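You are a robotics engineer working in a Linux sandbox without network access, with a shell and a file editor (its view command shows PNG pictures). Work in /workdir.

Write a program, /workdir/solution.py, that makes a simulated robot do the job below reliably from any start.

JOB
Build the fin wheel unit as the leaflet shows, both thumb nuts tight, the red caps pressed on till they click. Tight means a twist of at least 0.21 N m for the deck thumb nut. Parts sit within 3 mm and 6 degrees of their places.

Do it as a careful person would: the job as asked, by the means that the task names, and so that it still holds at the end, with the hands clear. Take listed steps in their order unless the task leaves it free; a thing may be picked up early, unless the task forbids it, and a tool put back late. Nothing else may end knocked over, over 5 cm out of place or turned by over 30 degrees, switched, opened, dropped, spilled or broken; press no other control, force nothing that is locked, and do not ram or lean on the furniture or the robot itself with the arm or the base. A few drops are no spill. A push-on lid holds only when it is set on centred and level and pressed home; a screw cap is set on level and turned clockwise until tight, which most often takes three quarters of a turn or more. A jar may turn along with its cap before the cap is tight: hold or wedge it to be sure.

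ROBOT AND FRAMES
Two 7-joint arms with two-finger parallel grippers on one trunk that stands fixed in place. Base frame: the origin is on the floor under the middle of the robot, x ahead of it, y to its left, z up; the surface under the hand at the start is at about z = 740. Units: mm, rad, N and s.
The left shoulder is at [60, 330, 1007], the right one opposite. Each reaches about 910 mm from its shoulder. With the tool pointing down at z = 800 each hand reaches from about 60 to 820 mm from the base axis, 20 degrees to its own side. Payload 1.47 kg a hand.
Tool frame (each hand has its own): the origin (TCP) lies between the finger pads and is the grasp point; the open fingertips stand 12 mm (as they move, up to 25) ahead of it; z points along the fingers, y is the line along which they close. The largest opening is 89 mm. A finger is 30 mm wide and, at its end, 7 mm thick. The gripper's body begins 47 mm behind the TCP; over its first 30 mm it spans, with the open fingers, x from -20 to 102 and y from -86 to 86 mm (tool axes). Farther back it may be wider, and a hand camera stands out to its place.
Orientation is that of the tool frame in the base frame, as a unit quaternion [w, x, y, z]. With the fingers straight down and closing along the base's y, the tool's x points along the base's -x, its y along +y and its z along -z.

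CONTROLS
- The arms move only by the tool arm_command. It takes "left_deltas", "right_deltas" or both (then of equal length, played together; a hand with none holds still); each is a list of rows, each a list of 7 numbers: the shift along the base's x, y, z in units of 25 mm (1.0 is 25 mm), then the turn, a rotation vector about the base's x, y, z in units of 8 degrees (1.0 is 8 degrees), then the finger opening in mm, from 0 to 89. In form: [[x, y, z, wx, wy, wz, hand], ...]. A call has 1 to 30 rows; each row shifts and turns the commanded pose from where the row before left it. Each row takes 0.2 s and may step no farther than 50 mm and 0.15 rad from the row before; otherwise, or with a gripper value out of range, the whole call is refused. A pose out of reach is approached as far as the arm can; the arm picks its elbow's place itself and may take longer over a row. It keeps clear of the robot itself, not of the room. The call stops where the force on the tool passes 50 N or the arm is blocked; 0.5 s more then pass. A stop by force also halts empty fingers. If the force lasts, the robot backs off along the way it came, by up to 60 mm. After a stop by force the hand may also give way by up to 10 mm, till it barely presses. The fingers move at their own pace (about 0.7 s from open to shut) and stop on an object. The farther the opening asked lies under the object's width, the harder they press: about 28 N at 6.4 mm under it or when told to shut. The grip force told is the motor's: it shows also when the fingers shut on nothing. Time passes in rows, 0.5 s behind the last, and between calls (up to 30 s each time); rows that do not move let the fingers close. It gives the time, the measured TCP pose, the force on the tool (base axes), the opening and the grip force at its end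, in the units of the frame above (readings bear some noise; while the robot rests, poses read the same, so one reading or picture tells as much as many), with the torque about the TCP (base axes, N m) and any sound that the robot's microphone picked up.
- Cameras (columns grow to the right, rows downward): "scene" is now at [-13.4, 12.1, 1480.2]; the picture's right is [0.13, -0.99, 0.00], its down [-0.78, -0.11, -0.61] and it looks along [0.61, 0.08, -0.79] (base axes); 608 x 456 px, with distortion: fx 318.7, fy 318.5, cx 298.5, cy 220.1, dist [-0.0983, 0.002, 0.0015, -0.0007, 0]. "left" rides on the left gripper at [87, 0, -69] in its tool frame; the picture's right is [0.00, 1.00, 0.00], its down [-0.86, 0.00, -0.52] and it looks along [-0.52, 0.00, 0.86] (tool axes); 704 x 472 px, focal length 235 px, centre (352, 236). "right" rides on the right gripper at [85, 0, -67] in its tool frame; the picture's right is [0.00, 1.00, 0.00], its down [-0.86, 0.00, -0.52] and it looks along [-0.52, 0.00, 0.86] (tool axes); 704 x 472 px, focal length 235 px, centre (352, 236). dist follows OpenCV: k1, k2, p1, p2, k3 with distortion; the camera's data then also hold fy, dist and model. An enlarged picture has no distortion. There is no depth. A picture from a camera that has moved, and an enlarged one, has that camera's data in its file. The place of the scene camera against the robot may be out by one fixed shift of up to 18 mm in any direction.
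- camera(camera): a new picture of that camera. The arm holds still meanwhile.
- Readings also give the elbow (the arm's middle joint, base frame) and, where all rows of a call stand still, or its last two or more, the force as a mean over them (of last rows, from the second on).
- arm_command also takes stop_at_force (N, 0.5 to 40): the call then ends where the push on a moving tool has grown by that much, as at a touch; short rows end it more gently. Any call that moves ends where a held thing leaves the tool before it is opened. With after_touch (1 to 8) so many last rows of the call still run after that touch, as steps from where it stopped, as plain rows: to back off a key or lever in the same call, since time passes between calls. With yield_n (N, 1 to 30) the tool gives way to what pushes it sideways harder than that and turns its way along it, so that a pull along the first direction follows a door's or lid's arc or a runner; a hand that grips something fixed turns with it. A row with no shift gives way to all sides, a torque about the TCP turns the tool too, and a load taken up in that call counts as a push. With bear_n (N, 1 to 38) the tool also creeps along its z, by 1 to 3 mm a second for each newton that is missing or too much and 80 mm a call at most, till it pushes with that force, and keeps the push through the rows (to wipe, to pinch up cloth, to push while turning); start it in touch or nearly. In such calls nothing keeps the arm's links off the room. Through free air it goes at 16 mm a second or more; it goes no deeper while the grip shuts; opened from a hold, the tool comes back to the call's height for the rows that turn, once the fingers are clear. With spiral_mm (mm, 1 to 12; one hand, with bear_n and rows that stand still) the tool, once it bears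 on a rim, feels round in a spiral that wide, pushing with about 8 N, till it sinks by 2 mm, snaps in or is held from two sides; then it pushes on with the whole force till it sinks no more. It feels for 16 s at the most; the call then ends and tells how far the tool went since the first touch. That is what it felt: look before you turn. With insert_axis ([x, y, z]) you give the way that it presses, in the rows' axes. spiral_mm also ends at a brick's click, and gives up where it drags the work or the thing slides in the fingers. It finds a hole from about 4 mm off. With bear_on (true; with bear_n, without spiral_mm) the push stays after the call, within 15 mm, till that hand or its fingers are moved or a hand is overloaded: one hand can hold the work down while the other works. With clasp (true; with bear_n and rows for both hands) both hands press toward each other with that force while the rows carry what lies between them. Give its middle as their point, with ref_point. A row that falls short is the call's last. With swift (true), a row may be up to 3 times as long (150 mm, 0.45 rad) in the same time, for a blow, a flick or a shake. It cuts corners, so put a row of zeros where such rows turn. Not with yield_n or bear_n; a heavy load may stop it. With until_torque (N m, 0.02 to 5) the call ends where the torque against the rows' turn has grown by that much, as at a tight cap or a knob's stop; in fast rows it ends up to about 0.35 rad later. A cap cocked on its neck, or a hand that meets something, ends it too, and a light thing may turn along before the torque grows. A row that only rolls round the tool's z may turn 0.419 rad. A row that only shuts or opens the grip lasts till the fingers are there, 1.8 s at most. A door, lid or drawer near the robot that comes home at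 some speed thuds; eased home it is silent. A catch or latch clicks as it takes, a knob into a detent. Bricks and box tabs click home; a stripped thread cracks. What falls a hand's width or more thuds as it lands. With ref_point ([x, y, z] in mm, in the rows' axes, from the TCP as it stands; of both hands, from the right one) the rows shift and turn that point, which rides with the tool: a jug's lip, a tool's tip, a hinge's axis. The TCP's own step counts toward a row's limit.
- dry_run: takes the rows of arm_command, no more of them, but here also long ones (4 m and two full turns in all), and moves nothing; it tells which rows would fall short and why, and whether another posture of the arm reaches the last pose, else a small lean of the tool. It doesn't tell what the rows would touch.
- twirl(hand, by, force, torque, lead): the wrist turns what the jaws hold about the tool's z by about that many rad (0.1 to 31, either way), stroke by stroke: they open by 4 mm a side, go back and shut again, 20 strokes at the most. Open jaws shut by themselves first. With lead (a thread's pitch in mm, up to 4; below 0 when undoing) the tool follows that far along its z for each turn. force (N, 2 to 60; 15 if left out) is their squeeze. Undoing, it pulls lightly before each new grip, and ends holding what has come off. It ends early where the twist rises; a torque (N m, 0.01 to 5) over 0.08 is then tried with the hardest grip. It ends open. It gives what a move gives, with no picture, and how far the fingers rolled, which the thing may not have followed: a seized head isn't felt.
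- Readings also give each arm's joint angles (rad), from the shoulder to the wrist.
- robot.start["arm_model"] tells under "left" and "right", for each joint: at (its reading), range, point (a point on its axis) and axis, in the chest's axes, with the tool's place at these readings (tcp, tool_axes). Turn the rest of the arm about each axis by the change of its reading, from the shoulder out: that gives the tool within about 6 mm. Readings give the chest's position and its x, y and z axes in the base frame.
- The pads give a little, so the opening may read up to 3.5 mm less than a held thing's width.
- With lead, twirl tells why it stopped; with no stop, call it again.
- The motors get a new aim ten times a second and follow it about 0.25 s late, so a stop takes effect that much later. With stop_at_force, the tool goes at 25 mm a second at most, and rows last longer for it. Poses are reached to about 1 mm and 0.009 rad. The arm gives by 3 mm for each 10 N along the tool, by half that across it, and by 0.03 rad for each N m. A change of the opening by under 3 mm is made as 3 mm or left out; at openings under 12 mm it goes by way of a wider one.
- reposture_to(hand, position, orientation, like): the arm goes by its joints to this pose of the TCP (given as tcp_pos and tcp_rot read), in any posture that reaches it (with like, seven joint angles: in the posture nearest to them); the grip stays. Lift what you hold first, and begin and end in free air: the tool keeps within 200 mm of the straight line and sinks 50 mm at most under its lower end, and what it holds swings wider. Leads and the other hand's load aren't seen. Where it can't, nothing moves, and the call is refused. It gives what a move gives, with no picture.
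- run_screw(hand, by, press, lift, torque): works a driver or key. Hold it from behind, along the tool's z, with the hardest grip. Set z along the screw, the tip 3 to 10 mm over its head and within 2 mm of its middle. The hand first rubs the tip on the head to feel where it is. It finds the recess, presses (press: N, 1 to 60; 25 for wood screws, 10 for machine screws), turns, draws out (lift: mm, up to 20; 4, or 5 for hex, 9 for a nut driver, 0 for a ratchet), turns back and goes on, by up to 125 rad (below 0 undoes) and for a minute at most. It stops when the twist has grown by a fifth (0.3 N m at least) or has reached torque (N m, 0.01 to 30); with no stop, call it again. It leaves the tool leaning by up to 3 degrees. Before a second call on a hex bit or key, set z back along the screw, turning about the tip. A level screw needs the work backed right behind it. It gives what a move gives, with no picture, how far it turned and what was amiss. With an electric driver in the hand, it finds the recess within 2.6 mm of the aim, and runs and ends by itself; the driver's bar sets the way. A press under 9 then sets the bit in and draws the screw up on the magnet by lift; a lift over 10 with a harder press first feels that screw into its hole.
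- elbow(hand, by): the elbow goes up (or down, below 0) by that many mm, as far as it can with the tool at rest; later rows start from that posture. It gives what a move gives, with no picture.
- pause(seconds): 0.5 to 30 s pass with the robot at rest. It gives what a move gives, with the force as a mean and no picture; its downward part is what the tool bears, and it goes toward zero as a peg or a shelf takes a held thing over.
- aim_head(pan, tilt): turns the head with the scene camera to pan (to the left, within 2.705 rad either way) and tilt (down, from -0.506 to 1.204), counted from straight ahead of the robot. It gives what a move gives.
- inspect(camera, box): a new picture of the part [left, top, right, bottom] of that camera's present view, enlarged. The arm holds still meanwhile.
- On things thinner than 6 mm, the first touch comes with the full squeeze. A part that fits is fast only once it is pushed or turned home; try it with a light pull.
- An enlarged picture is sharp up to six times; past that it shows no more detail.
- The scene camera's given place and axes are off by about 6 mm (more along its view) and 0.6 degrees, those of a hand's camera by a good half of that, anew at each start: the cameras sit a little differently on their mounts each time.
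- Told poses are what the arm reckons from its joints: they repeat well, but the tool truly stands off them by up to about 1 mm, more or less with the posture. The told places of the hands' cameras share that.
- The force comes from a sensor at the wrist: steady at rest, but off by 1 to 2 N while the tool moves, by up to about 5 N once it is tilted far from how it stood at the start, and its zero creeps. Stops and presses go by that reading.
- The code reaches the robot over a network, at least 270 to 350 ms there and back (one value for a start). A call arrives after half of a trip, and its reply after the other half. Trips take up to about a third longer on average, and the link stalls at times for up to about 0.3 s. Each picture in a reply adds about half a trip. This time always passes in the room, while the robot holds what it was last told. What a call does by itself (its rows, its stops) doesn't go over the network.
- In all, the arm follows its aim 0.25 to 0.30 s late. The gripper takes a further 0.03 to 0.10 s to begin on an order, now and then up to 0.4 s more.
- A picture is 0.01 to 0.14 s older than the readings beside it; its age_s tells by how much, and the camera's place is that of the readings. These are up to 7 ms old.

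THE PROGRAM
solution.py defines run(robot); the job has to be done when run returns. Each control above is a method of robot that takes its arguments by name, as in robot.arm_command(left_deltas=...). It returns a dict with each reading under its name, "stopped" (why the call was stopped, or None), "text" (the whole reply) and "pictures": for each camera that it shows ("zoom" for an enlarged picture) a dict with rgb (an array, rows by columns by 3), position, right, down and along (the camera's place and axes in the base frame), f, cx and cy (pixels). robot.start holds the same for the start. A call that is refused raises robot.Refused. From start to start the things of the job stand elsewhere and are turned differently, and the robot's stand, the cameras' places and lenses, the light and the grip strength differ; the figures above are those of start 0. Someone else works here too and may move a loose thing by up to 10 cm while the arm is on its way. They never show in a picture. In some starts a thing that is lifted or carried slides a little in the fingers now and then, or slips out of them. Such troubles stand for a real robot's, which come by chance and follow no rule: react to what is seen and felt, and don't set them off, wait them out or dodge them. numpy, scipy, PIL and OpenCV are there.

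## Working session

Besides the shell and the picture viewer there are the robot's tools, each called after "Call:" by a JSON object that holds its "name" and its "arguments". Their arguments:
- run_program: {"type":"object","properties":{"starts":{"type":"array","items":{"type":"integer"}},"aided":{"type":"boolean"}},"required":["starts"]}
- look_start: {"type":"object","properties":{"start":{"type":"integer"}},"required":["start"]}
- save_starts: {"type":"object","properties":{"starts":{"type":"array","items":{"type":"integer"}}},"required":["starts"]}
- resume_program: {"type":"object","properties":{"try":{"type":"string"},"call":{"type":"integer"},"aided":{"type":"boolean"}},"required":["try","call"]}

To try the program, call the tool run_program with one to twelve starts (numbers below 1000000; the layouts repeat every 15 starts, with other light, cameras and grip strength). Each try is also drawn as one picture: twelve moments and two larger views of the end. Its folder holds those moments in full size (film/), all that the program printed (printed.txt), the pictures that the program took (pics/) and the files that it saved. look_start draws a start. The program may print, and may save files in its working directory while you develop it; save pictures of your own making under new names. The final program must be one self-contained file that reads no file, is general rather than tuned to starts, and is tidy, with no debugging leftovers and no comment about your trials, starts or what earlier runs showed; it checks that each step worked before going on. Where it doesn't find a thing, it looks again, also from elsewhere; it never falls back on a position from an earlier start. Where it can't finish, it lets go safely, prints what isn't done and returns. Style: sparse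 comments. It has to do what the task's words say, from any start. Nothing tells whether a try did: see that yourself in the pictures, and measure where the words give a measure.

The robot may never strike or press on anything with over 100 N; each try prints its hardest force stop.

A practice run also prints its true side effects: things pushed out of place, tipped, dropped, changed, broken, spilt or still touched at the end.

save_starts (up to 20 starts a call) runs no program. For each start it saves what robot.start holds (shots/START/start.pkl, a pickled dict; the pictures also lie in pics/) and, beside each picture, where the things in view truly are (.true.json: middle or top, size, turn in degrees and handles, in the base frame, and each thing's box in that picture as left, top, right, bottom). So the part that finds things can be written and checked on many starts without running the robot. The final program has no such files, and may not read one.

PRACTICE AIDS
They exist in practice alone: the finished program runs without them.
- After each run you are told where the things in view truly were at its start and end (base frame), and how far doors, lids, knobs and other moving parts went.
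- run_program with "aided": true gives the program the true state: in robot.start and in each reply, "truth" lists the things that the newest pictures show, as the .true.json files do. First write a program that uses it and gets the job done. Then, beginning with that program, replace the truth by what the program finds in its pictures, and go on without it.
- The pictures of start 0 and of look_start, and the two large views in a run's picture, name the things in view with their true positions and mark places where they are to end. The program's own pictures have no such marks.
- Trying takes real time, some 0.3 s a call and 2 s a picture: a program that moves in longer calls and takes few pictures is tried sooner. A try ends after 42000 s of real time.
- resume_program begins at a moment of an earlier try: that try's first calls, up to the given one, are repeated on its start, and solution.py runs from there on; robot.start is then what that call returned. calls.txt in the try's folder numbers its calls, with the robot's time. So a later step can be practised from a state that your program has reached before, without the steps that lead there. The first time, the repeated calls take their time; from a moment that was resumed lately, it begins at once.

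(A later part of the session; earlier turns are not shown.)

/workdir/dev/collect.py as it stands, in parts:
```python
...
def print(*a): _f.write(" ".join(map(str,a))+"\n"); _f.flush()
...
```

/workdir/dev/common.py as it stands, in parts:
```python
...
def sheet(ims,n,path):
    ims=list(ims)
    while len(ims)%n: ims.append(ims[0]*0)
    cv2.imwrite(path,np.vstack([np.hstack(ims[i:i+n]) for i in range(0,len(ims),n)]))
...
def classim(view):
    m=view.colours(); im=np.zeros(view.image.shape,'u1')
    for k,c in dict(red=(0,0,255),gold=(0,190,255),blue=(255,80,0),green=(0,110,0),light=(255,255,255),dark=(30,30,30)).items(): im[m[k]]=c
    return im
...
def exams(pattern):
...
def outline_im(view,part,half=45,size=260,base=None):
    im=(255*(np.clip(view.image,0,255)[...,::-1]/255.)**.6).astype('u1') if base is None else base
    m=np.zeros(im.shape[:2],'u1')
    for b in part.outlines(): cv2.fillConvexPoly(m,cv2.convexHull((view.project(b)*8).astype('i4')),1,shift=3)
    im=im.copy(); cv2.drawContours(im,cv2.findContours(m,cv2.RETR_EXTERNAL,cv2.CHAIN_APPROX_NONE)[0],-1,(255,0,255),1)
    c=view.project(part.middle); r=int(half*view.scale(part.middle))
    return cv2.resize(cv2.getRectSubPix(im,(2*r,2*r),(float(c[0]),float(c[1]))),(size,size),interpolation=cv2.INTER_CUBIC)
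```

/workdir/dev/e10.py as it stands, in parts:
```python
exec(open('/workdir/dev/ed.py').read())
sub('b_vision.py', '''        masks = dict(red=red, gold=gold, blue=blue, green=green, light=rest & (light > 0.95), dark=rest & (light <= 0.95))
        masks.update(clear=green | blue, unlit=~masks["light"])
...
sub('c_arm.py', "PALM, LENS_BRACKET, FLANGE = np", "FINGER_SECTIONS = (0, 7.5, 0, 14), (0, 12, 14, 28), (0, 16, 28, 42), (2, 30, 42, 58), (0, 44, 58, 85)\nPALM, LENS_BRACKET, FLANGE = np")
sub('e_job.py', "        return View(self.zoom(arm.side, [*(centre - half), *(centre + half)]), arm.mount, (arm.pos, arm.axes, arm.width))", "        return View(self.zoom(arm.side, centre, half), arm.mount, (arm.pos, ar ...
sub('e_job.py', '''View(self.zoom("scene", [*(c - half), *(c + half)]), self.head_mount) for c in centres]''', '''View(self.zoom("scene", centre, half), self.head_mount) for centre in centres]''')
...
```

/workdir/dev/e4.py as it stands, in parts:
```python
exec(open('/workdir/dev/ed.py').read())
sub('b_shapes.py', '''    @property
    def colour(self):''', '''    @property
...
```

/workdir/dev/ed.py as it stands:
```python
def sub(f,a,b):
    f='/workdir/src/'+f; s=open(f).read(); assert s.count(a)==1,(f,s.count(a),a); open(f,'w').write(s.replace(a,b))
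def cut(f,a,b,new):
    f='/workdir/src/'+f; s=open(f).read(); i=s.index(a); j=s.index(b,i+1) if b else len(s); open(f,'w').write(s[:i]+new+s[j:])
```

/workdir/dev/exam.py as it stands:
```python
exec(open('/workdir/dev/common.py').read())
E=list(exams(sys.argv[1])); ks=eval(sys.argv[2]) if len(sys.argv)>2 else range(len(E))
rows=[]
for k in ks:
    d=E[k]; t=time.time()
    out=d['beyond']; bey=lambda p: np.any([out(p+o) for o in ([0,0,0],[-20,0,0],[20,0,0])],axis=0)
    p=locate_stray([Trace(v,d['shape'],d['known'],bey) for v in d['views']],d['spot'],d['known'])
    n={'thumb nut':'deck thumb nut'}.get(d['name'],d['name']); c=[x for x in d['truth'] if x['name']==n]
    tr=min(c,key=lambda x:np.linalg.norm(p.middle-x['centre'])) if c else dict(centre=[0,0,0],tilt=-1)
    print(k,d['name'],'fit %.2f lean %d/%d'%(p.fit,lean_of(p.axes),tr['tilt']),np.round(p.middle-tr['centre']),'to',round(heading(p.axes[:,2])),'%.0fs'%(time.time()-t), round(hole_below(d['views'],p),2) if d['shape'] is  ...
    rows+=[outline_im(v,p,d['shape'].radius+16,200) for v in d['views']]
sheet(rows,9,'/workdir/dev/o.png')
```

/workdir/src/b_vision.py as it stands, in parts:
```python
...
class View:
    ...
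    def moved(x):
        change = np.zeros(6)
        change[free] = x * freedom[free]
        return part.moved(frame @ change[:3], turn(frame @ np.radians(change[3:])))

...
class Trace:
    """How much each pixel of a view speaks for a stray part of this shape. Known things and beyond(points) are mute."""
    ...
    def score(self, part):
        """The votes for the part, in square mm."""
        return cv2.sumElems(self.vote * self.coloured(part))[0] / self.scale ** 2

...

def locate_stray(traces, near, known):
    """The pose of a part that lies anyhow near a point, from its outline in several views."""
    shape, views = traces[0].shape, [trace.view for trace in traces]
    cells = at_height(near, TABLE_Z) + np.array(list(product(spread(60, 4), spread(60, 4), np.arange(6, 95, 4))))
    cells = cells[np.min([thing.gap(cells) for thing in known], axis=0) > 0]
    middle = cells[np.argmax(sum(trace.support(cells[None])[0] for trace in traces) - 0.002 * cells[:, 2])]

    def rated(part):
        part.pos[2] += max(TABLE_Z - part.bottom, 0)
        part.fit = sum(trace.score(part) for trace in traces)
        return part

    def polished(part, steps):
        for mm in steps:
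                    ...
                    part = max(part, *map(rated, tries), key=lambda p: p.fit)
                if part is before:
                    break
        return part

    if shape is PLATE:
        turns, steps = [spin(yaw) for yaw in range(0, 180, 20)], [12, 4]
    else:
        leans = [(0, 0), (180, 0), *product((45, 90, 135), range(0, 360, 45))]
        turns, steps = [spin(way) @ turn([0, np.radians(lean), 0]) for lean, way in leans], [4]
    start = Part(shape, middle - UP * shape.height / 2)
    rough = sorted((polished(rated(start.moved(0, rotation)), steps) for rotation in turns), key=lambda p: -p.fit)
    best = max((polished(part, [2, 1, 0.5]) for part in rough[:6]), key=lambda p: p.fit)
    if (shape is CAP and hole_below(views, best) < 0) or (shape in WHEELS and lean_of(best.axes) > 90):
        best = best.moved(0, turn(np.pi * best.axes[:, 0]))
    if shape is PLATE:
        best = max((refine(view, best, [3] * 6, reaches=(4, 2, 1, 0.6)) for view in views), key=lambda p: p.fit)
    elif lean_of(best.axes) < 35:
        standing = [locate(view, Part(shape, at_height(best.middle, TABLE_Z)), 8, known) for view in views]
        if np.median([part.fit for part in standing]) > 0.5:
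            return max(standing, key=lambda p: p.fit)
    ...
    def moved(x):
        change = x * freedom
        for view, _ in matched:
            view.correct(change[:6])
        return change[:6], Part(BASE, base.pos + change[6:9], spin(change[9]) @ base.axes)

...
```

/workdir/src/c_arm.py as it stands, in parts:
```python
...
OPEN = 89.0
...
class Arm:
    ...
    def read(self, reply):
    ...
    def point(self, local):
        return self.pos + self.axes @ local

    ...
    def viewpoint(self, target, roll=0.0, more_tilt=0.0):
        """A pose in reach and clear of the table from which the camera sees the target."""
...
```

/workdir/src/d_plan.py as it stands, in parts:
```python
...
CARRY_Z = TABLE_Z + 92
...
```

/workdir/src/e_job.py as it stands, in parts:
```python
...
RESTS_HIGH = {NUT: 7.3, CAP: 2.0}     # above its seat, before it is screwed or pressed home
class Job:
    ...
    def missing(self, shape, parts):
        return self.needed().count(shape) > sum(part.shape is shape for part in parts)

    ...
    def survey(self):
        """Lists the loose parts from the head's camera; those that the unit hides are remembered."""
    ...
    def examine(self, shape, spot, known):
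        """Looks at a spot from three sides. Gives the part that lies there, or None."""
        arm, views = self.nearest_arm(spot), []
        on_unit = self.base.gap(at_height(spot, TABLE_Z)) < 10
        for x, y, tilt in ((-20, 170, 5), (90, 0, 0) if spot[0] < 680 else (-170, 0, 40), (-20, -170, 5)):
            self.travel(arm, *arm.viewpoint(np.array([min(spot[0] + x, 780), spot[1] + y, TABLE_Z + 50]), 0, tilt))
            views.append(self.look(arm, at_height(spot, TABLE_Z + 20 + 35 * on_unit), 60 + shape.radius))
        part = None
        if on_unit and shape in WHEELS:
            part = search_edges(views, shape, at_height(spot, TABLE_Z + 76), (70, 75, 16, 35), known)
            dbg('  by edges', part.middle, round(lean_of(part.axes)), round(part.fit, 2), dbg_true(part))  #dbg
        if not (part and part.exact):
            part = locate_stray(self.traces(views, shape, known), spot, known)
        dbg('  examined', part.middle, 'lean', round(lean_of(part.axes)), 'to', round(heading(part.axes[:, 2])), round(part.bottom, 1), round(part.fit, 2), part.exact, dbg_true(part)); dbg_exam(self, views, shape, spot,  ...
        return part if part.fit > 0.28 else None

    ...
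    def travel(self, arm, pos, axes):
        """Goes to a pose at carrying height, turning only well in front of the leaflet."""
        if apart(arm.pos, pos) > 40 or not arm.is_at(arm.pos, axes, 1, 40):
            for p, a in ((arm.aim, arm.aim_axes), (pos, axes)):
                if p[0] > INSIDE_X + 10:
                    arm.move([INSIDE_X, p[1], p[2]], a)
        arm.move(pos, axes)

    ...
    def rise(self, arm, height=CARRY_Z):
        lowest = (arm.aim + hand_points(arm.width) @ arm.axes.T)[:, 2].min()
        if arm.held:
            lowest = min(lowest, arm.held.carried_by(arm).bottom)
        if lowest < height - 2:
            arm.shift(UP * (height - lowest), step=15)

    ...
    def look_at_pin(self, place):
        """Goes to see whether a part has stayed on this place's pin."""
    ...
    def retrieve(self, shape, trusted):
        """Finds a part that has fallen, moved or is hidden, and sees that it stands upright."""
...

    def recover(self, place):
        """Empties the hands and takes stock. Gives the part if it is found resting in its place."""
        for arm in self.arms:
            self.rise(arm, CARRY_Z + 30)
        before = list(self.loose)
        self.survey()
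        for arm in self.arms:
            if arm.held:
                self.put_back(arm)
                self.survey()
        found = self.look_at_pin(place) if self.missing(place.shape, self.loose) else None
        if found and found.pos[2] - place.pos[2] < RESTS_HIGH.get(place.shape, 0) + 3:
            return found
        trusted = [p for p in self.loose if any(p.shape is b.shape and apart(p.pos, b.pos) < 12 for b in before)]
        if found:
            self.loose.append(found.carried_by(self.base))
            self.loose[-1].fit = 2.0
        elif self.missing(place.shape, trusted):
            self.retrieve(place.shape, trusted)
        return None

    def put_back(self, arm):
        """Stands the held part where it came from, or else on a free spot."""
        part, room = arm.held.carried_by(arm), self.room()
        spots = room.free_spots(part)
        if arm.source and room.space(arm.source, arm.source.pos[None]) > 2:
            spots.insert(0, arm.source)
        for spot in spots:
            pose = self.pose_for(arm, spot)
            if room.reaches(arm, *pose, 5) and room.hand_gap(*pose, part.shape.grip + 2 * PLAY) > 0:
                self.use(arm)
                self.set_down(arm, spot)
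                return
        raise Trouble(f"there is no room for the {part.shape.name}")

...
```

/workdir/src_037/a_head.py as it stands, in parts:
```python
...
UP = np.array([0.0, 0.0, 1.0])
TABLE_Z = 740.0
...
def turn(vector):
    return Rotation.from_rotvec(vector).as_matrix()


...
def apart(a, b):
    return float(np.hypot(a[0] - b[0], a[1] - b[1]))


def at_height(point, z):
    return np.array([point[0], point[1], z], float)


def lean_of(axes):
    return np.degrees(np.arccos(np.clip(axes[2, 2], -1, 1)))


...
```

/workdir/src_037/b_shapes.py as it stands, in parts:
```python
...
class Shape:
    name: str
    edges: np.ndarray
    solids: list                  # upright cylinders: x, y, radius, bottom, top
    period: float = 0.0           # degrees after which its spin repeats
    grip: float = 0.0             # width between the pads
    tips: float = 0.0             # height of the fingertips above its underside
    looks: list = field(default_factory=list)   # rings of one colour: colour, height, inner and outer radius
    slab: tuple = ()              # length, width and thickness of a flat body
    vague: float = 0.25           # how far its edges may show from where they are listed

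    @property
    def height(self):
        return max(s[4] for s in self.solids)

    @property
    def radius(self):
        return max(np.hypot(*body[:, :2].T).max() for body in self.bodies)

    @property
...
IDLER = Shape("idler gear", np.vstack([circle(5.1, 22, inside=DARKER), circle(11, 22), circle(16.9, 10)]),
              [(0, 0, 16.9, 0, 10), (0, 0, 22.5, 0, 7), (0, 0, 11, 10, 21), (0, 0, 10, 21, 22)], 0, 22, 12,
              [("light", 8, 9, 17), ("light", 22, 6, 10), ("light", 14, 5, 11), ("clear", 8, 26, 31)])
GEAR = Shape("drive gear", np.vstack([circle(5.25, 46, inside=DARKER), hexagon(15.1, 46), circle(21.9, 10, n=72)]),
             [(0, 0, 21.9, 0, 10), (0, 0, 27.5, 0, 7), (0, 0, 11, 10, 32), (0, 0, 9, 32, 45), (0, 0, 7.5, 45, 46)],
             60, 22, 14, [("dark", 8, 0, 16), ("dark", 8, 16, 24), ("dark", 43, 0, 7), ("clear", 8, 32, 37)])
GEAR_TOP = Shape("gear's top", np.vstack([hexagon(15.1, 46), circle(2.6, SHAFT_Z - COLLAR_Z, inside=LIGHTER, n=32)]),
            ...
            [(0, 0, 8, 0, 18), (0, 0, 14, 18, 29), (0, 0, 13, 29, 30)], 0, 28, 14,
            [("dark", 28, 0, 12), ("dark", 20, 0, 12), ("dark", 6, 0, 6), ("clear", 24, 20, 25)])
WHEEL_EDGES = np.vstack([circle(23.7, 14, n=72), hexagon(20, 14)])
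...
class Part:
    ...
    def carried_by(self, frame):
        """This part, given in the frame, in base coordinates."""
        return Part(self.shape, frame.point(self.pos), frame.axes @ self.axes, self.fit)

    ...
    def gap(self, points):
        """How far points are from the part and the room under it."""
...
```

```bash
cd /workdir && cat > /tmp/e.py <<'EOF'
exec(open('/workdir/dev/ed.py').read())
sub('b_vision.py','''    def rated(part):
        part.pos[2] += max(TABLE_Z - part.bottom, 0)
        part.fit = sum(trace.score(part) for trace in traces)
        return part
''','''    def rated(part):
        above = part.bottom - floor_under(part.middle, known)
        part.pos[2] -= min(above, 0)
        part.fit = sum(trace.score(part) for trace in traces) - shape.radius ** 2 * np.clip(above / 8, 0, 0.6)
        return part
''')
sub('b_vision.py','''def locate_stray(traces''','''def floor_under(point, known):
    """The height of the table, the base or the plate, whichever is next under a point."""
    slabs = [p for p in known if p.shape.slab and p.pos[2] < point[2] and p.gap(at_height(point, p.pos[2])) < 0]
    return max([TABLE_Z] + [p.pos[2] + p.shape.slab[2] for p in slabs])


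def locate_stray(traces''')
cut('e_job.py','    def recover(','    def put_back(','''    def recover(self, place):
        """Empties the hands and takes stock. Gives the part if it is found resting in its place."""
        for arm in self.arms:
            if arm.held:
                self.put_back(arm)
            self.rise(arm, CARRY_Z + 30)
        before = list(self.loose)
        self.survey()
        trusted = [p for p in self.loose if any(p.shape is b.shape and apart(p.pos, b.pos) < 12 for b in before)]
        if not self.missing(place.shape, trusted) and all(p in trusted for p in self.loose if p.shape is place.shape):
            return None
        found = self.look_at_pin(place)
        if not found:
            self.retrieve(place.shape, trusted)
        elif found.pos[2] - place.pos[2] < RESTS_HIGH.get(place.shape, 0) + 3:
            return found
        else:
            self.loose.append(found.carried_by(self.base))
            self.loose[-1].fit = 2.0
        return None

''')
EOF
python3 /tmp/e.py; python3 dev/exam.py '041_start1005' '[0,1,3]';  python3 dev/exam.py '041_start1006' ; python3 dev/exam.py '0[23]*' | awk '{print}' | cut -c1-100
```

```text
0 idler gear fit 0.52 lean 30/180 [ 3.  1. 11.] to 23 3s 
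1 idler gear fit 0.52 lean 28/180 [-194.   -1.   -7.] to -164 3s 
3 idler gear fit 0.52 lean 29/180 [-3.  1. 10.] to 164 3s 
0 idler gear fit 0.77 lean 0/0 [ 1. -0. -0.] to 85 3s 
1 idler gear fit 0.71 lean 0/0 [ 1. -0. -0.] to 69 2s 
2 idler gear fit 0.72 lean 0/0 [ 1. -0.  0.] to 0 1s 
3 drive gear fit 0.33 lean 125/91 [10. 13. -7.] to 71 2s 
4 drive gear fit 0.67 lean 113/118 [0. 2. 1.] to 142 1s 
5 drive gear fit 1.00 lean 0/0 [0. 0. 0.] to 0 2s 
6 drive gear fit 0.62 lean 116/117 [-0.  1. -1.] to 168 1s 
7 drive gear fit 0.61 lean 112/118 [ 2. -0.  1.] to 80 1s 
8 drive gear fit 0.99 lean 0/0 [-0. -0.  0.] to 0 2s 
9 thumb nut fit 0.51 lean 177/75 [ 5. -0.  4.] to -151 1s 
10 thumb nut fit 0.87 lean 179/180 [0. 0. 0.] to 0 1s 
11 thumb nut fit 0.75 lean 89/90 [ 1. -0. -0.] to -173 1s 
12 thumb nut fit 0.97 lean 0/0 [ 1. -0.  0.] to 0 1s 
13 pulling wheel fit 0.00 lean 0/180 [ 19. 150.  -0.] to 0 2s 
14 pulling wheel fit 0.06 lean 40/180 [19.  3. 14.] to -66 2s 
15 pulling wheel fit 1.00 lean 0/180 [0. 0. 0.] to 0 2s 
16 pulling wheel fit 0.97 lean 0/180 [-115.   19.  -52.] to 0 2s 
17 sealing wheel fit 1.00 lean 0/0 [ 1. -0.  0.] to 0 1s 
18 sealing wheel fit 0.11 lean 46/19 [ 2. -3. -7.] to 114 2s 
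19 sealing wheel fit 0.08 lean 57/19 [-3. -7. -5.] to -131 2s 
20 sealing wheel fit -0.03 lean 46/0 [ 9.  0. 16.] to 8 1s 
21 wheel cap fit 0.43 lean 167/180 [-1.  0.  2.] to -25 1s 0.61
22 wheel cap fit 0.66 lean 90/90 [1. 0. 0.] to -143 1s 0.14
23 wheel cap fit 0.63 lean 166/180 [-0.  0.  1.] to 179 1s 0.63
24 wheel cap fit 0.71 lean 91/90 [1. 0. 1.] to -141 1s 0.23
25 wheel cap fit 0.92 lean 0/0 [1. 0. 0.] to 0 1s 0.09
0 wheel cap fit 0.88 lean 91/90 [-1.  1.  1.] to -111 1s 0.27
1 wheel cap fit 0.89 lean 168/180 [-1.  1.  2.] to -67 1s 0.89
2 wheel cap fit 0.88 lean 87/90 [-2. -0.  0.] to 146 1s 0.1
3 wheel cap fit 0.90 lean 169/180 [-1.  0.  0.] to 19 1s 0.86
4 wheel cap fit 0.94 lean 87/90 [0. 0. 0.] to 150 1s 0.1
5 wheel cap fit 0.88 lean 0/0 [-2.  0.  0.] to 0 1s 0.43
6 wheel cap fit 0.82 lean 0/0 [-1.  0.  0.] to 0 1s 0.42
7 wheel cap fit 0.87 lean 93/90 [-1.  0.  0.] to -33 1s 0.15
8 wheel cap fit 0.92 lean 172/180 [-1. -0.  1.] to 37 1s 0.84
9 wheel cap fit 0.95 lean 88/90 [-0. -0.  0.] to 148 1s 0.11
10 wheel cap fit 0.84 lean 0/0 [-1.  1.  0.] to 0 1s 0.42
11 thumb nut fit 0.71 lean 72/72 [-1.  1.  0.] to -124 1s 
12 thumb nut fit 0.73 lean 0/0 [0. 1. 0.] to 0 1s 
13 drive gear fit 0.75 lean 114/118 [0. 3. 0.] to 57 2s 
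14 drive gear fit 0.91 lean 0/0 [-1.  1.  0.] to 0 2s 
15 idler gear fit 0.78 lean 92/90 [-1.  2.  0.] to 117 1s 
16 idler gear fit 0.70 lean 0/0 [-1.  0.  0.] to 0 1s 
17 sealing wheel fit 0.66 lean 81/90 [-1. -2.  0.] to -114 2s 
18 sealing wheel fit 0.69 lean 87/90 [ 0. -0. -0.] to -114 2s 
19 sealing wheel fit 0.69 lean 85/90 [-0.  4. -0.] to 72 2s 
20 sealing wheel fit 0.84 lean 0/180 [-0. -0.  0.] to 0 1s 
21 pulling wheel fit 0.52 lean 88/90 [-1.  2. -0.] to 56 2s 
22 pulling wheel fit 0.00 lean 0/90 [ -76. -153.  -18.] to 0 3s 
23 pulling wheel fit 0.59 lean 86/90 [-1.  2. -0.] to 61 2s 
24 pulling wheel fit -0.05 lean 50/90 [  -7. -187.   -2.] to -145 2s 
25 pulling wheel fit -0.09 lean 27/90 [133. -64.  -8.] to -28 3s 
26 pulling wheel fit 0.44 lean 84/90 [-1. -1.  0.] to -125 2s 
27 pulling wheel fit -0.09 lean 27/90 [129. -54.  -8.] to 63 3s 
28 pulling wheel fit 0.00 lean 0/90 [-94. 375. -18.] to 0 2s 
29 pulling wheel fit 0.00 lean 0/90 [-94. 467. -18.] to 0 2s 
30 pulling wheel fit 0.00 lean 0/90 [-94. 309. -18.] to 0 2s 
31 pulling wheel fit 0.00 lean 0/90 [ -78. -387.  -18.] to 0 2s 
32 pulling wheel fit 0.00 lean 0/90 [ -82. -297.  -18.] to 0 2s 
33 pulling wheel fit 0.00 lean 0/90 [ -88. -271.  -18.] to 0 2s 
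34 pulling wheel fit 0.00 lean 0/90 [-102.  553.  -18.] to 0 2s 
35 pulling wheel fit 0.00 lean 0/90 [-102.  503.  -18.] to 0 2s 
36 pulling wheel fit 0.00 lean 0/90 [-102.  603.  -18.] to 0 2s 
37 pulling wheel fit 0.00 lean 0/90 [-100.  217.  -18.] to 0 2s 
38 pulling wheel fit 0.00 lean 0/90 [-100.  161.  -18.] to 0 2s 
39 pulling wheel fit 0.57 lean 83/90 [-2. -1.  0.] to -122 2s 
40 pulling wheel fit 0.00 lean 0/90 [ -78. -153.  -18.] to 0 3s 
41 pulling wheel fit 0.58 lean 85/90 [-1.  3. -0.] to 61 2s 
42 pulling wheel fit -0.07 lean 57/90 [  -7. -182.   -1.] to -153 2s 
43 pulling wheel fit 0.48 lean 82/90 [-2. -1.  0.] to -121 2s 
44 pulling wheel fit 0.52 lean 85/90 [ 0. -1. -0.] to -125 2s 
45 pulling wheel fit -0.15 lean 64/90 [123. -69.   0.] to -113 1s 
46 pulling wheel fit 0.00 lean 0/90 [-96. 387. -18.] to 0 2s 
47 pulling wheel fit 0.00 lean 0/90 [-94. 477. -18.] to 0 2s 
48 pulling wheel fit 0.00 lean 0/90 [-94. 313. -18.] to 0 2s 
49 pulling wheel fit 0.00 lean 0/90 [ -74. -313.  -18.] to 0 2s 
50 pulling wheel fit 0.00 lean 0/90 [ -80. -251.  -18.] to 0 2s 
51 pulling wheel fit 0.00 lean 0/90 [ -86. -257.  -18.] to 0 2s 
52 pulling wheel fit 0.00 lean 0/90 [-102.  561.  -18.] to 0 2s 
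53 pulling wheel fit 0.00 lean 0/90 [-102.  505.  -18.] to 0 2s 
54 pulling wheel fit 0.00 lean 0/90 [-102.  373.  -18.] to 0 2s 
55 pulling wheel fit 0.00 lean 0/90 [-100.  217.  -18.] to 0 2s 
56 pulling wheel fit 0.00 lean 0/90 [-102.  165.  -18.] to 0 2s 
57 pulling wheel fit 0.00 lean 0/90 [-100.  103.  -18.] to 0 2s 
58 wheel cap fit 0.86 lean 89/90 [-2. -1.  0.] to 30 1s 0.04
59 wheel cap fit 0.92 lean 0/0 [-2.  1.  0.] to 0 1s 0.43
60 thumb nut fit 0.59 lean 72/72 [-1.  0.  0.] to 120 1s 
61 thumb nut fit 0.80 lean 0/0 [ 1. -0.  0.] to 0 1s 
62 drive gear fit 0.68 lean 115/118 [ 2. -1. -0.] to 58 2s 
63 drive gear fit 0.95 lean 0/0 [-1. -0.  0.] to 0 2s 
64 idler gear fit 0.66 lean 93/90 [-1. -2.  0.] to -34 1s 
65 idler gear fit 0.70 lean 0/0 [-1. -1.  0.] to 0 1s 
66 sealing wheel fit 0.58 lean 86/90 [-2. -1. -0.] to 149 2s 
67 sealing wheel fit 1.00 lean 0/90 [ -0.   5. -18.] to 0 2s 
68 pulling wheel fit 0.37 lean 85/0 [ 20. 244.  18.] to -52 2s 
69 pulling wheel fit 0.18 lean 48/0 [288. 342.  67.] to 164 2s 
70 pulling wheel fit 0.41 lean 85/0 [ 19. 247.  18.] to 129 2s 
71 pulling wheel fit -0.14 lean 44/0 [-8.  3. 15.] to 178 1s 
72 pulling wheel fit 0.24 lean 72/0 [280. -56.  57.] to -119 1s 
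73 pulling wheel fit 0.12 lean 45/0 [290. -48.  59.] to -144 1s 
74 pulling wheel fit 0.00 lean 27/0 [452. -60.  10.] to -25 2s 
75 pulling wheel fit -0.01 lean 83/0 [ 72. 229. 116.] to -62 2s 
76 pulling wheel fit -0.27 lean 79/0 [117. 166. 115.] to -91 2s 
77 pulling wheel fit -0.11 lean 28/0 [94. -8. 11.] to -58 3s 
78 pulling wheel fit 0.44 lean 89/0 [ 20. 247.  18.] to 127 2s 
79 pulling wheel fit 0.95 lean 0/0 [ 97. 559.   0.] to 0 1s 
80 pulling wheel fit 0.96 lean 0/0 [ 99. 561.   0.] to 0 2s 
81 pulling wheel fit 0.95 lean 0/0 [ 98. 562.   0.] to 0 2s 
82 wheel cap fit 0.91 lean 89/90 [1. 1. 1.] to -38 1s 0.13
83 wheel cap fit 0.88 lean 0/0 [1. 0. 0.] to 0 1s 0.43
84 thumb nut fit 0.60 lean 71/72 [ 1. -0.  0.] to -133 1s 
85 thumb nut fit 0.85 lean 0/0 [0. 1. 0.] to 0 1s 
86 drive gear fit 0.67 lean 117/118 [ 2. -0.  0.] to -49 2s 
87 drive gear fit 0.98 lean 0/0 [0. 0. 0.] to 0 2s 
88 idler gear fit 0.67 lean 134/136 [ 0.  0. -0.] to 142 1s 
89 idler gear fit 0.70 lean 0/0 [ 0. -0.  0.] to 0 1s 
90 sealing wheel fit 0.53 lean 89/90 [-0. -1. -1.] to 128 2s 
91 sealing wheel fit 1.00 lean 0/180 [0. 0. 0.] to 0 2s 
92 pulling wheel fit 0.00 lean 0/90 [-93. 447. -18.] to 0 2s 
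93 pulling wheel fit 0.00 lean 0/90 [-93. 457. -18.] to 0 2s 
94 pulling wheel fit 0.00 lean 0/90 [-93. 575. -18.] to 0 2s 
95 pulling wheel fit 0.12 lean 64/90 [439.  87.  68.] to -114 2s 
96 pulling wheel fit 0.59 lean 89/90 [-1. -0. -0.] to -80 2s 
97 pulling wheel fit 1.00 lean 0/0 [0. 0. 0.] to 0 2s 
98 sealing wheel fit 1.00 lean 0/0 [-0.  1.  0.] to 0 1s 
99 thumb nut fit 0.45 lean 75/72 [1. 1. 1.] to -122 1s 
100 thumb nut fit 0.64 lean 72/72 [2. 0. 0.] to -175 1s 
101 thumb nut fit 0.99 lean 0/0 [ 2. -1.  0.] to 0 1s 
102 wheel cap fit 0.87 lean 166/180 [-1.  1.  2.] to -26 1s 0.79
103 wheel cap fit 0.61 lean 89/90 [0. 0. 0.] to 113 1s 0.13
104 wheel cap fit 0.89 lean 0/0 [-1.  1.  0.] to 0 1s 0.14
105 wheel cap fit 0.93 lean 0/0 [ 0. -0.  0.] to 0 1s 0.19
106 wheel cap fit 0.79 lean 166/180 [-1.  0.  2.] to -3 1s 0.79
107 wheel cap fit 0.67 lean 90/90 [-0. -1.  0.] to 112 1s 0.26
108 wheel cap fit 0.68 lean 168/0 [ 0. -1.  0.] to 136 1s 0.01
109 wheel cap fit 0.92 lean 0/0 [ 0. -0.  0.] to 0 1s 0.43
110 drive gear fit 0.96 lean 0/0 [ 1. -1.  0.] to 0 2s 
111 thumb nut fit 0.70 lean 89/90 [ 1. -1. -0.] to 167 1s 
112 thumb nut fit 0.86 lean 0/0 [ 0. -1.  0.] to 0 1s 
113 thumb nut fit 0.83 lean 180/180 [ 1. -1.  0.] to 0 1s 
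114 thumb nut fit 0.60 lean 73/72 [ 2. -1.  0.] to 174 1s 
115 thumb nut fit 0.86 lean 0/0 [ 1. -2.  0.] to 0 1s 
116 sealing wheel fit 0.98 lean 0/0 [ 1. -1.  0.] to 0 2s 
117 wheel cap fit 0.92 lean 0/0 [ 0. -1.  0.] to 0 1s 0.43
118 drive gear fit 0.95 lean 0/0 [0. 2. 0.] to 0 2s 
119 drive gear fit 0.88 lean 0/0 [-2. -1.  0.] to 0 2s 
120 wheel cap fit 0.56 lean 148/0 [-70. 111. -61.] to -73 1s 0.39
121 wheel cap fit 0.54 lean 153/180 [-0.  2.  3.] to -20 1s 0.35
122 wheel cap fit 0.63 lean 89/90 [-1. -1.  0.] to -113 1s 0.16
123 wheel cap fit 0.89 lean 0/0 [-1. -2.  0.] to 0 1s 0.3
```

```bash
cd /workdir && cat > /tmp/e.py <<'EOF'
exec(open('/workdir/dev/ed.py').read())
sub('b_vision.py','''        part.fit = sum(trace.score(part) for trace in traces) - shape.radius ** 2 * np.clip(above / 8, 0, 0.6)
''','''        propped = max(above, 0) / 5 + min(abs(lean_of(part.axes) - lean) for lean in shape.rests) / 20
        part.fit = sum(trace.score(part) for trace in traces) - 0.6 * shape.radius ** 2 * min(propped, 1)
''')
sub('b_vision.py','''*product((45, 90, 135), range(0, 360, 45))]''','''*product((40, *shape.rests[1:-1]), range(0, 360, 45))]''')
sub('b_shapes.py','''    vague: float = 0.25           # how far its edges may show from where they are listed
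''','''    vague: float = 0.25           # how far its edges may show from where they are listed
    rests: tuple = (0, 90, 180)   # the leans at which it lies still without a prop
''')
sub('b_shapes.py','''("light", 14, 5, 11), ("clear", 8, 26, 31)])''','''("light", 14, 5, 11), ("clear", 8, 26, 31)],
              rests=(0, 90, 136, 180))''')
sub('b_shapes.py','''("dark", 43, 0, 7), ("clear", 8, 32, 37)])''','''("dark", 43, 0, 7), ("clear", 8, 32, 37)],
             rests=(0, 90, 118, 180))''')
sub('b_shapes.py','''("dark", 6, 0, 6), ("clear", 24, 20, 25)])''','''("dark", 6, 0, 6), ("clear", 24, 20, 25)],
            rests=(0, 72, 90, 180))''')
EOF
python3 /tmp/e.py; python3 dev/exam.py '041_start1005' '[0,1,3]';  python3 dev/exam.py '041_start1006' | grep -v "ing wheel"; cp dev/o.png /tmp/a.png; python3 dev/exam.py '0[23]*' | awk '$5>0.28{split($7,a,"/"); d=a[1]-a[2]; if (d<0) d=-d; if (d>6 && d<179) print}' | cut -c1-100
```

```text
0 idler gear fit 0.51 lean 178/180 [-1.  0.  1.] to -123 2s 
1 idler gear fit 0.54 lean 12/180 [-192.   -0.   -4.] to -166 3s 
3 idler gear fit 0.54 lean 6/180 [-1.  0. 12.] to 172 3s 
0 idler gear fit 0.71 lean 0/0 [ 0. -0. -0.] to 150 3s 
1 idler gear fit 0.71 lean 0/0 [ 1. -0.  0.] to -43 3s 
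2 idler gear fit 0.72 lean 0/0 [ 1. -0.  0.] to 0 2s 
3 drive gear fit 0.33 lean 121/91 [10. 13. -8.] to 72 2s 
4 drive gear fit 0.72 lean 115/118 [ 0.  0. -0.] to 143 2s 
5 drive gear fit 1.00 lean 0/0 [0. 0. 0.] to 0 2s 
6 drive gear fit 0.61 lean 117/117 [ 0.  1. -1.] to 168 2s 
7 drive gear fit 0.64 lean 117/118 [ 1.  0. -0.] to 86 2s 
8 drive gear fit 0.99 lean 0/0 [-0. -0.  0.] to 0 2s 
9 thumb nut fit 0.52 lean 179/75 [ 5. -0.  3.] to 0 1s 
10 thumb nut fit 0.87 lean 179/180 [0. 0. 0.] to 0 1s 
11 thumb nut fit 0.74 lean 89/90 [ 1. -0. -0.] to -172 1s 
12 thumb nut fit 0.97 lean 0/0 [ 1. -0.  0.] to 0 1s 
21 wheel cap fit 0.42 lean 175/180 [-1. -1.  1.] to 109 1s 0.73
22 wheel cap fit 0.65 lean 90/90 [ 0.  0. -0.] to -143 1s 0.11
23 wheel cap fit 0.63 lean 180/180 [-0.  0.  1.] to -37 1s 0.71
24 wheel cap fit 0.71 lean 89/90 [1. 0. 0.] to -141 1s 0.16
25 wheel cap fit 0.92 lean 0/0 [1. 0. 0.] to 0 1s 0.09
67 sealing wheel fit 1.00 lean 0/90 [ -0.   5. -18.] to 0 1s 
68 pulling wheel fit 0.38 lean 89/0 [ 18. 245.  17.] to -54 2s 
70 pulling wheel fit 0.40 lean 89/0 [ 18. 245.  18.] to 129 2s 
78 pulling wheel fit 0.47 lean 89/0 [ 20. 245.  17.] to -50 2s 
120 wheel cap fit 0.56 lean 149/0 [-70. 111. -62.] to -63 1s 0.41
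```

View /tmp/a.png

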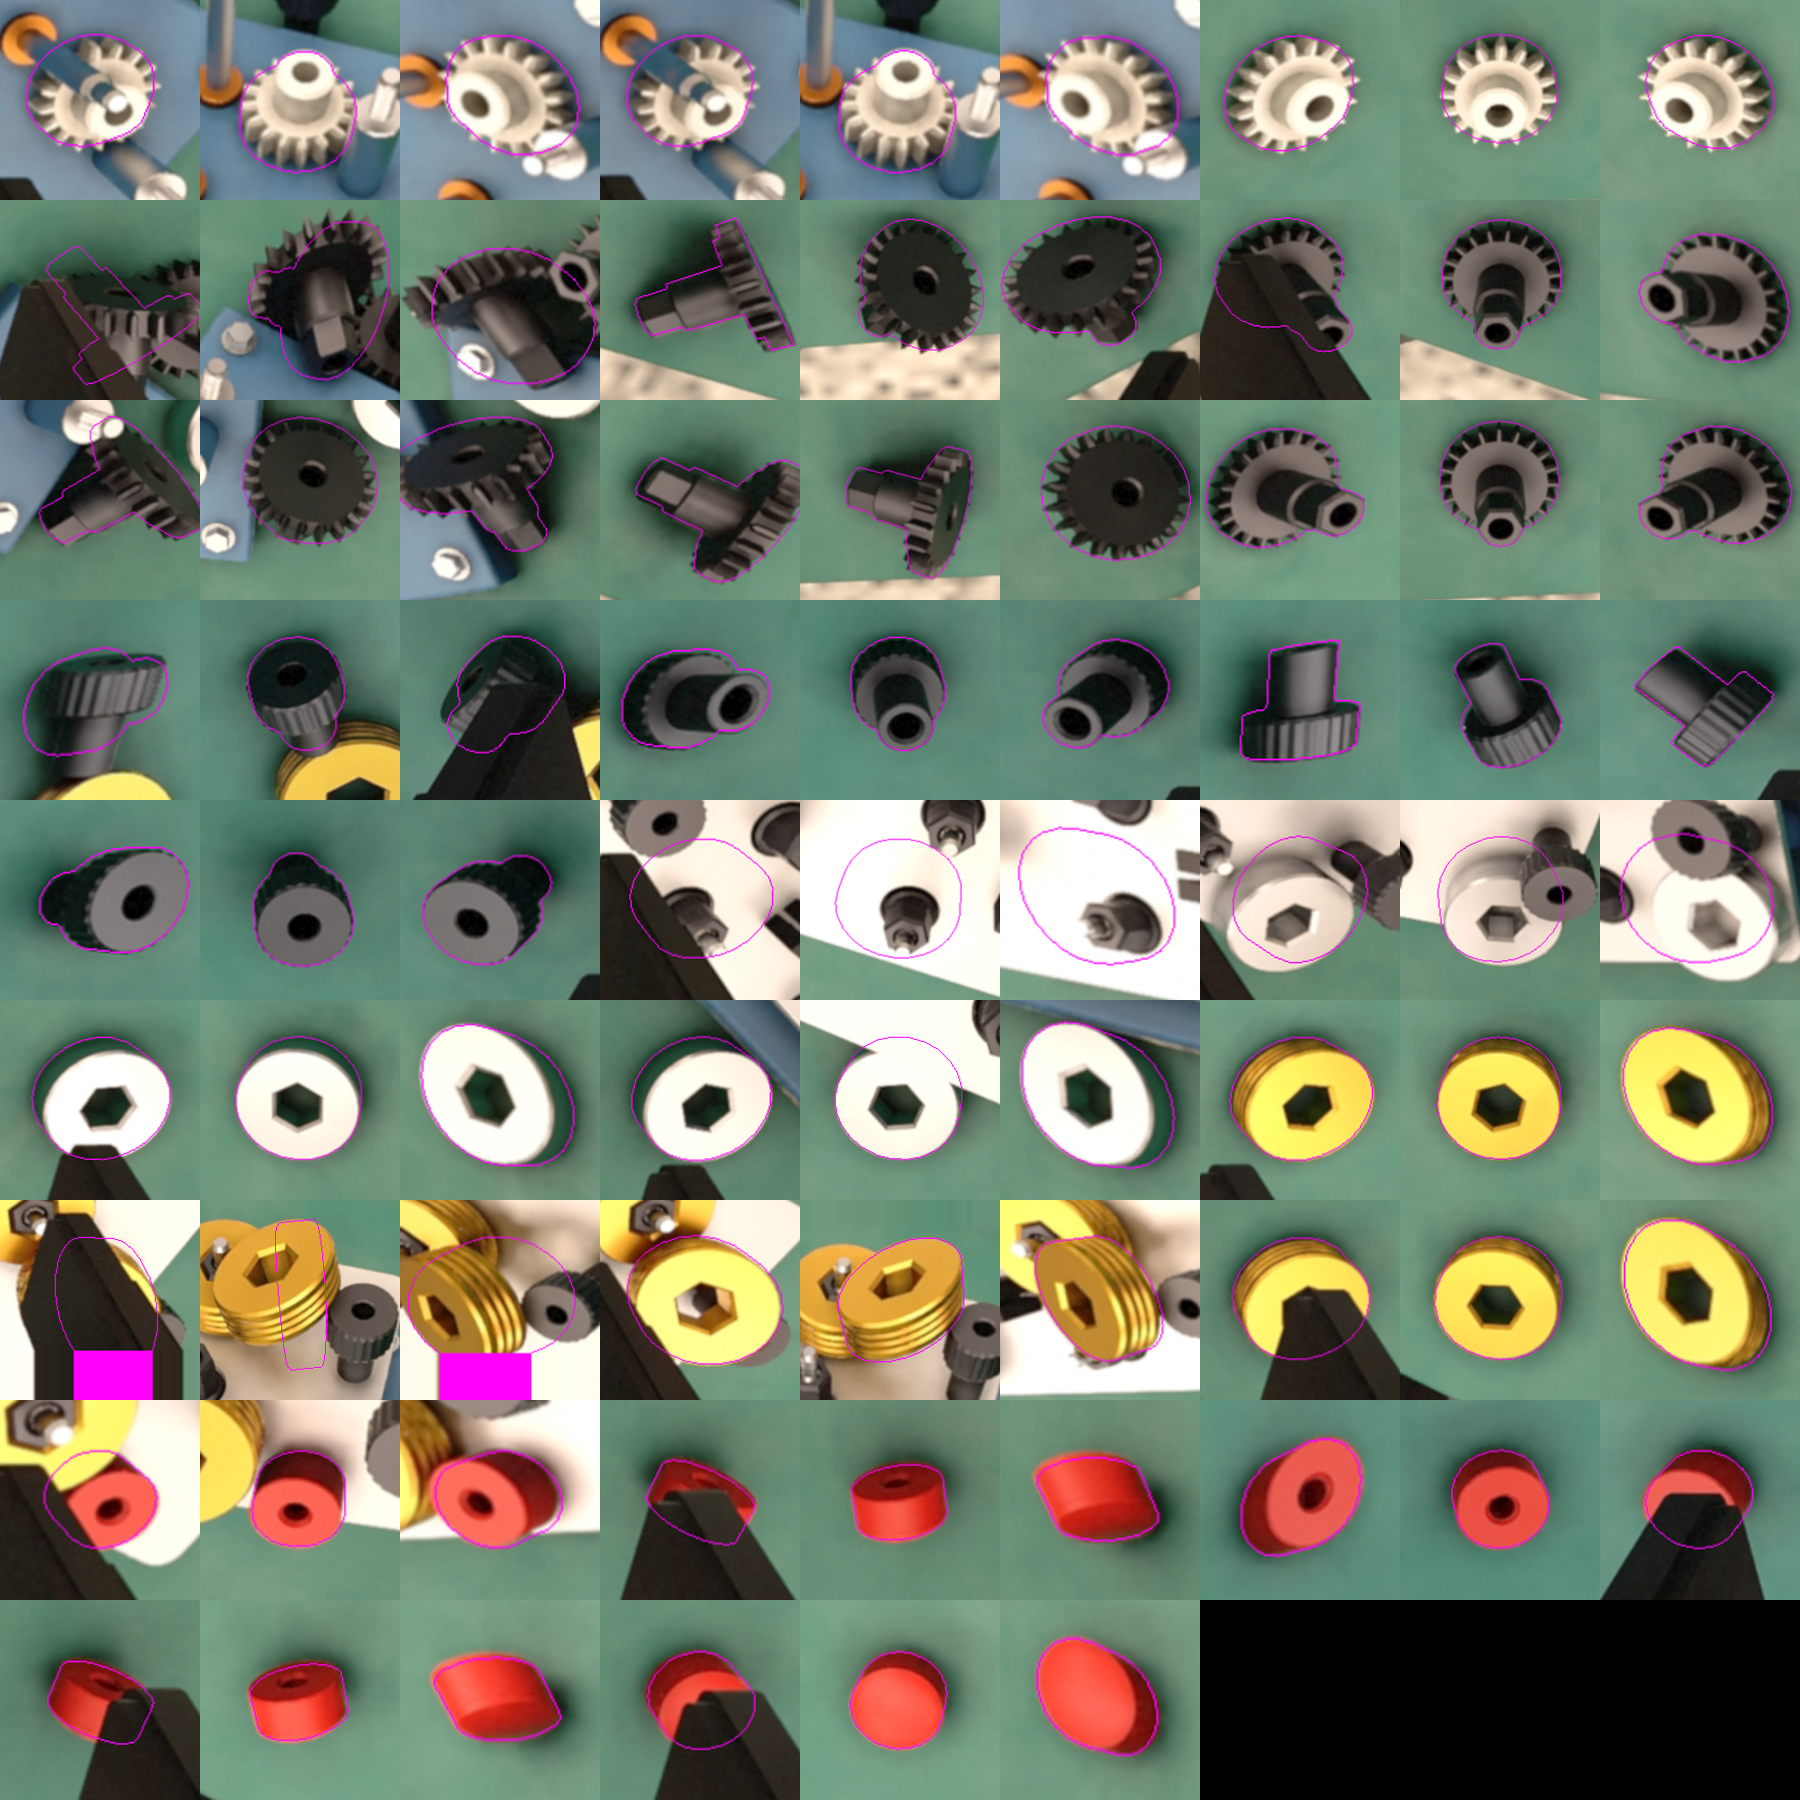

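```bash
cd /workdir && cat > /tmp/t.py <<'EOF'
exec(open('/workdir/dev/common.py').read())
d=list(exams('041_start1005'))[3]
tr=[Trace(v,IDLER,d['known'],d['beyond']) for v in d['views']]
true=Part(IDLER,np.array([482,79,762.]),turn([np.pi,0,0]))
p=locate_stray(tr,d['spot'],d['known'])
print([round(t.score(true)) for t in tr],[round(t.score(p)) for t in tr],p.middle,p.bottom)
for dz in range(-4,6,2):
  print(dz,max((round(sum(t.score(true.moved([dx,dy,dz])) for t in tr)),dx,dy) for dx in range(-3,4) for dy in range(-3,4)))
sheet([outline_im(v,q,35,300,b) for q in (true,p) for v in d['views'] for b in (None,classim(v))],6,'/workdir/dev/o.png')
EOF
python3 /tmp/t.py
```

```text
[1533, 1019, 748] [1588, 1080, 754] [481.    79.   762.89] 749.2471625651517
-4 (3363, 0, 0)
-2 (3410, 0, 0)
0 (3323, 0, 1)
2 (3127, 0, 1)
4 (2898, 0, 1)
```

View /workdir/dev/o.png

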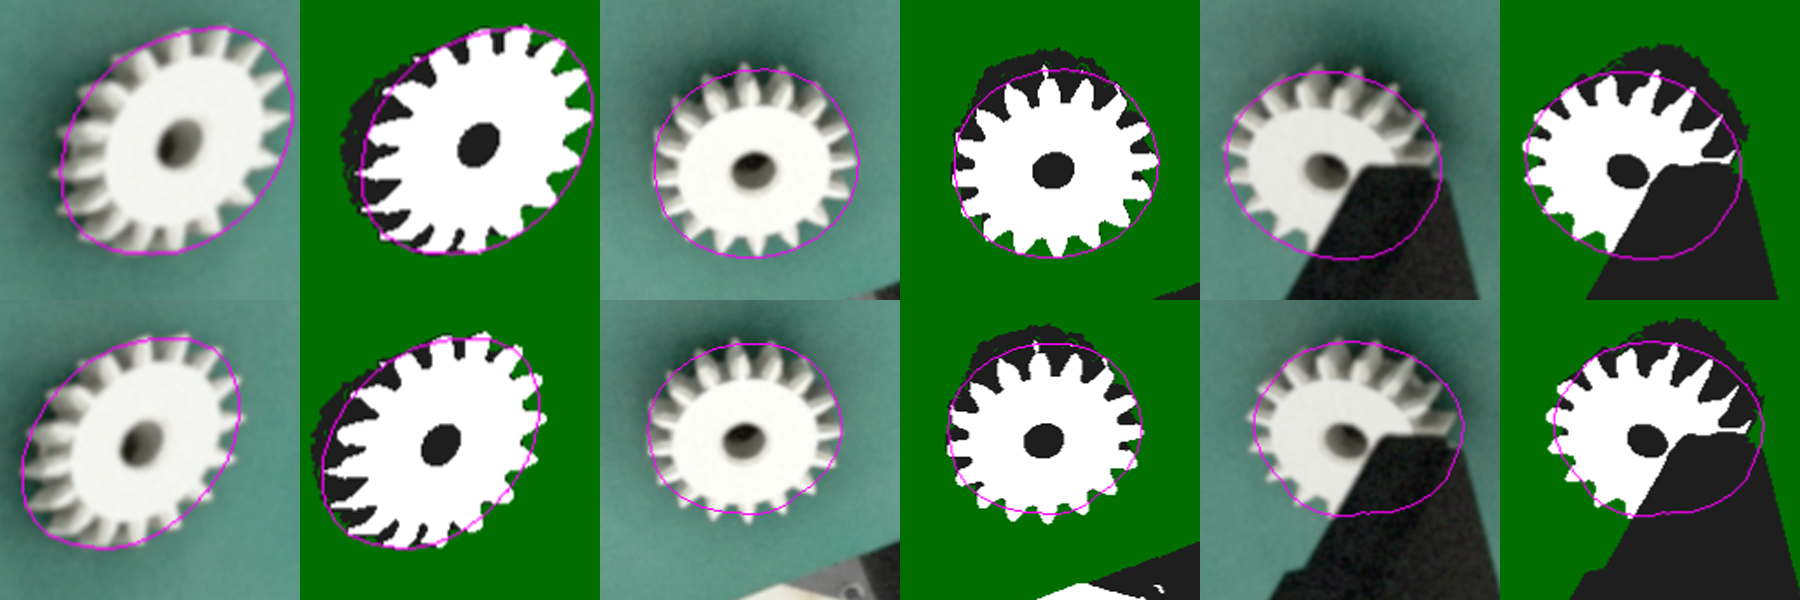

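```bash
cd /workdir && cat > /tmp/e.py <<'EOF'
exec(open('/workdir/dev/ed.py').read())
sub('b_vision.py','''    start = Part(shape, middle - UP * shape.height / 2)
    rough = sorted((polished(rated(start.moved(0, rotation)), steps) for rotation in turns), key=lambda p: -p.fit)
''','''    starts = [Part(shape, middle - UP * shape.height / 2).moved(0, rotation) for rotation in turns]
    starts += [part.moved(UP * (floor_under(middle, known) - part.bottom)) for part in starts]
    rough = sorted((polished(rated(part), steps) for part in starts), key=lambda p: -p.fit)
''')
sub('b_shapes.py','(0, 0, 22.5, 0, 7)','(0, 0, 22.5, 3, 7)')
sub('b_shapes.py','(0, 0, 27.5, 0, 7)','(0, 0, 27.5, 3, 7)')
sub('e_job.py','''            self.travel(arm, *arm.viewpoint(np.array([min(spot[0] + x, 780)''','''            arm.opening = 0.0 if y else OPEN
            self.travel(arm, *arm.viewpoint(np.array([min(spot[0] + x, 780)''')
EOF
python3 /tmp/e.py; python3 dev/exam.py '041_start1005' '[0,1,3]';  python3 dev/exam.py '041_start1006' | grep -v "ing wheel\|cap"; cp dev/o.png /tmp/a.png; python3 dev/exam.py '0[23]*' | awk '$5>0.28{split($7,a,"/"); d=a[1]-a[2]; if (d<0) d=-d; if (d>6 && d<179) print}' | cut -c1-100
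```

```text
0 idler gear fit 0.56 lean 180/180 [ 0. -1.  1.] to 0 2s 
1 idler gear fit 0.57 lean 178/180 [-190.    0.  -16.] to 16 2s 
3 idler gear fit 0.56 lean 179/180 [0. 0. 0.] to 149 2s 
0 idler gear fit 0.71 lean 0/0 [ 1. -0. -0.] to 125 4s 
1 idler gear fit 0.71 lean 0/0 [ 1. -0.  0.] to 21 4s 
2 idler gear fit 0.72 lean 0/0 [ 1. -0.  0.] to 0 2s 
3 drive gear fit 0.47 lean 94/91 [ 1. -1. -1.] to -140 3s 
4 drive gear fit 0.70 lean 116/118 [ 1.  1. -0.] to 142 2s 
5 drive gear fit 0.99 lean 0/0 [0. 0. 0.] to 0 3s 
6 drive gear fit 0.59 lean 118/117 [ 1.  1. -1.] to 168 2s 
7 drive gear fit 0.66 lean 116/118 [ 1. -1. -0.] to 84 2s 
8 drive gear fit 0.99 lean 0/0 [ 0. -0.  0.] to 0 3s 
9 thumb nut fit 0.52 lean 179/75 [ 5. -0.  3.] to 0 2s 
10 thumb nut fit 0.87 lean 179/180 [0. 0. 0.] to 0 1s 
11 thumb nut fit 0.73 lean 91/90 [ 2. -0.  0.] to -173 1s 
12 thumb nut fit 0.97 lean 0/0 [ 1. -0.  0.] to 0 2s 
67 sealing wheel fit 1.00 lean 0/90 [ -0.   5. -18.] to 0 2s 
68 pulling wheel fit 0.38 lean 89/0 [ 19. 246.  18.] to 127 3s 
70 pulling wheel fit 0.42 lean 89/0 [ 20. 246.  17.] to 130 3s 
78 pulling wheel fit 0.46 lean 88/0 [ 19. 245.  18.] to -50 3s 
120 wheel cap fit 0.55 lean 140/0 [-69. 111. -61.] to -76 1s 0.32
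```

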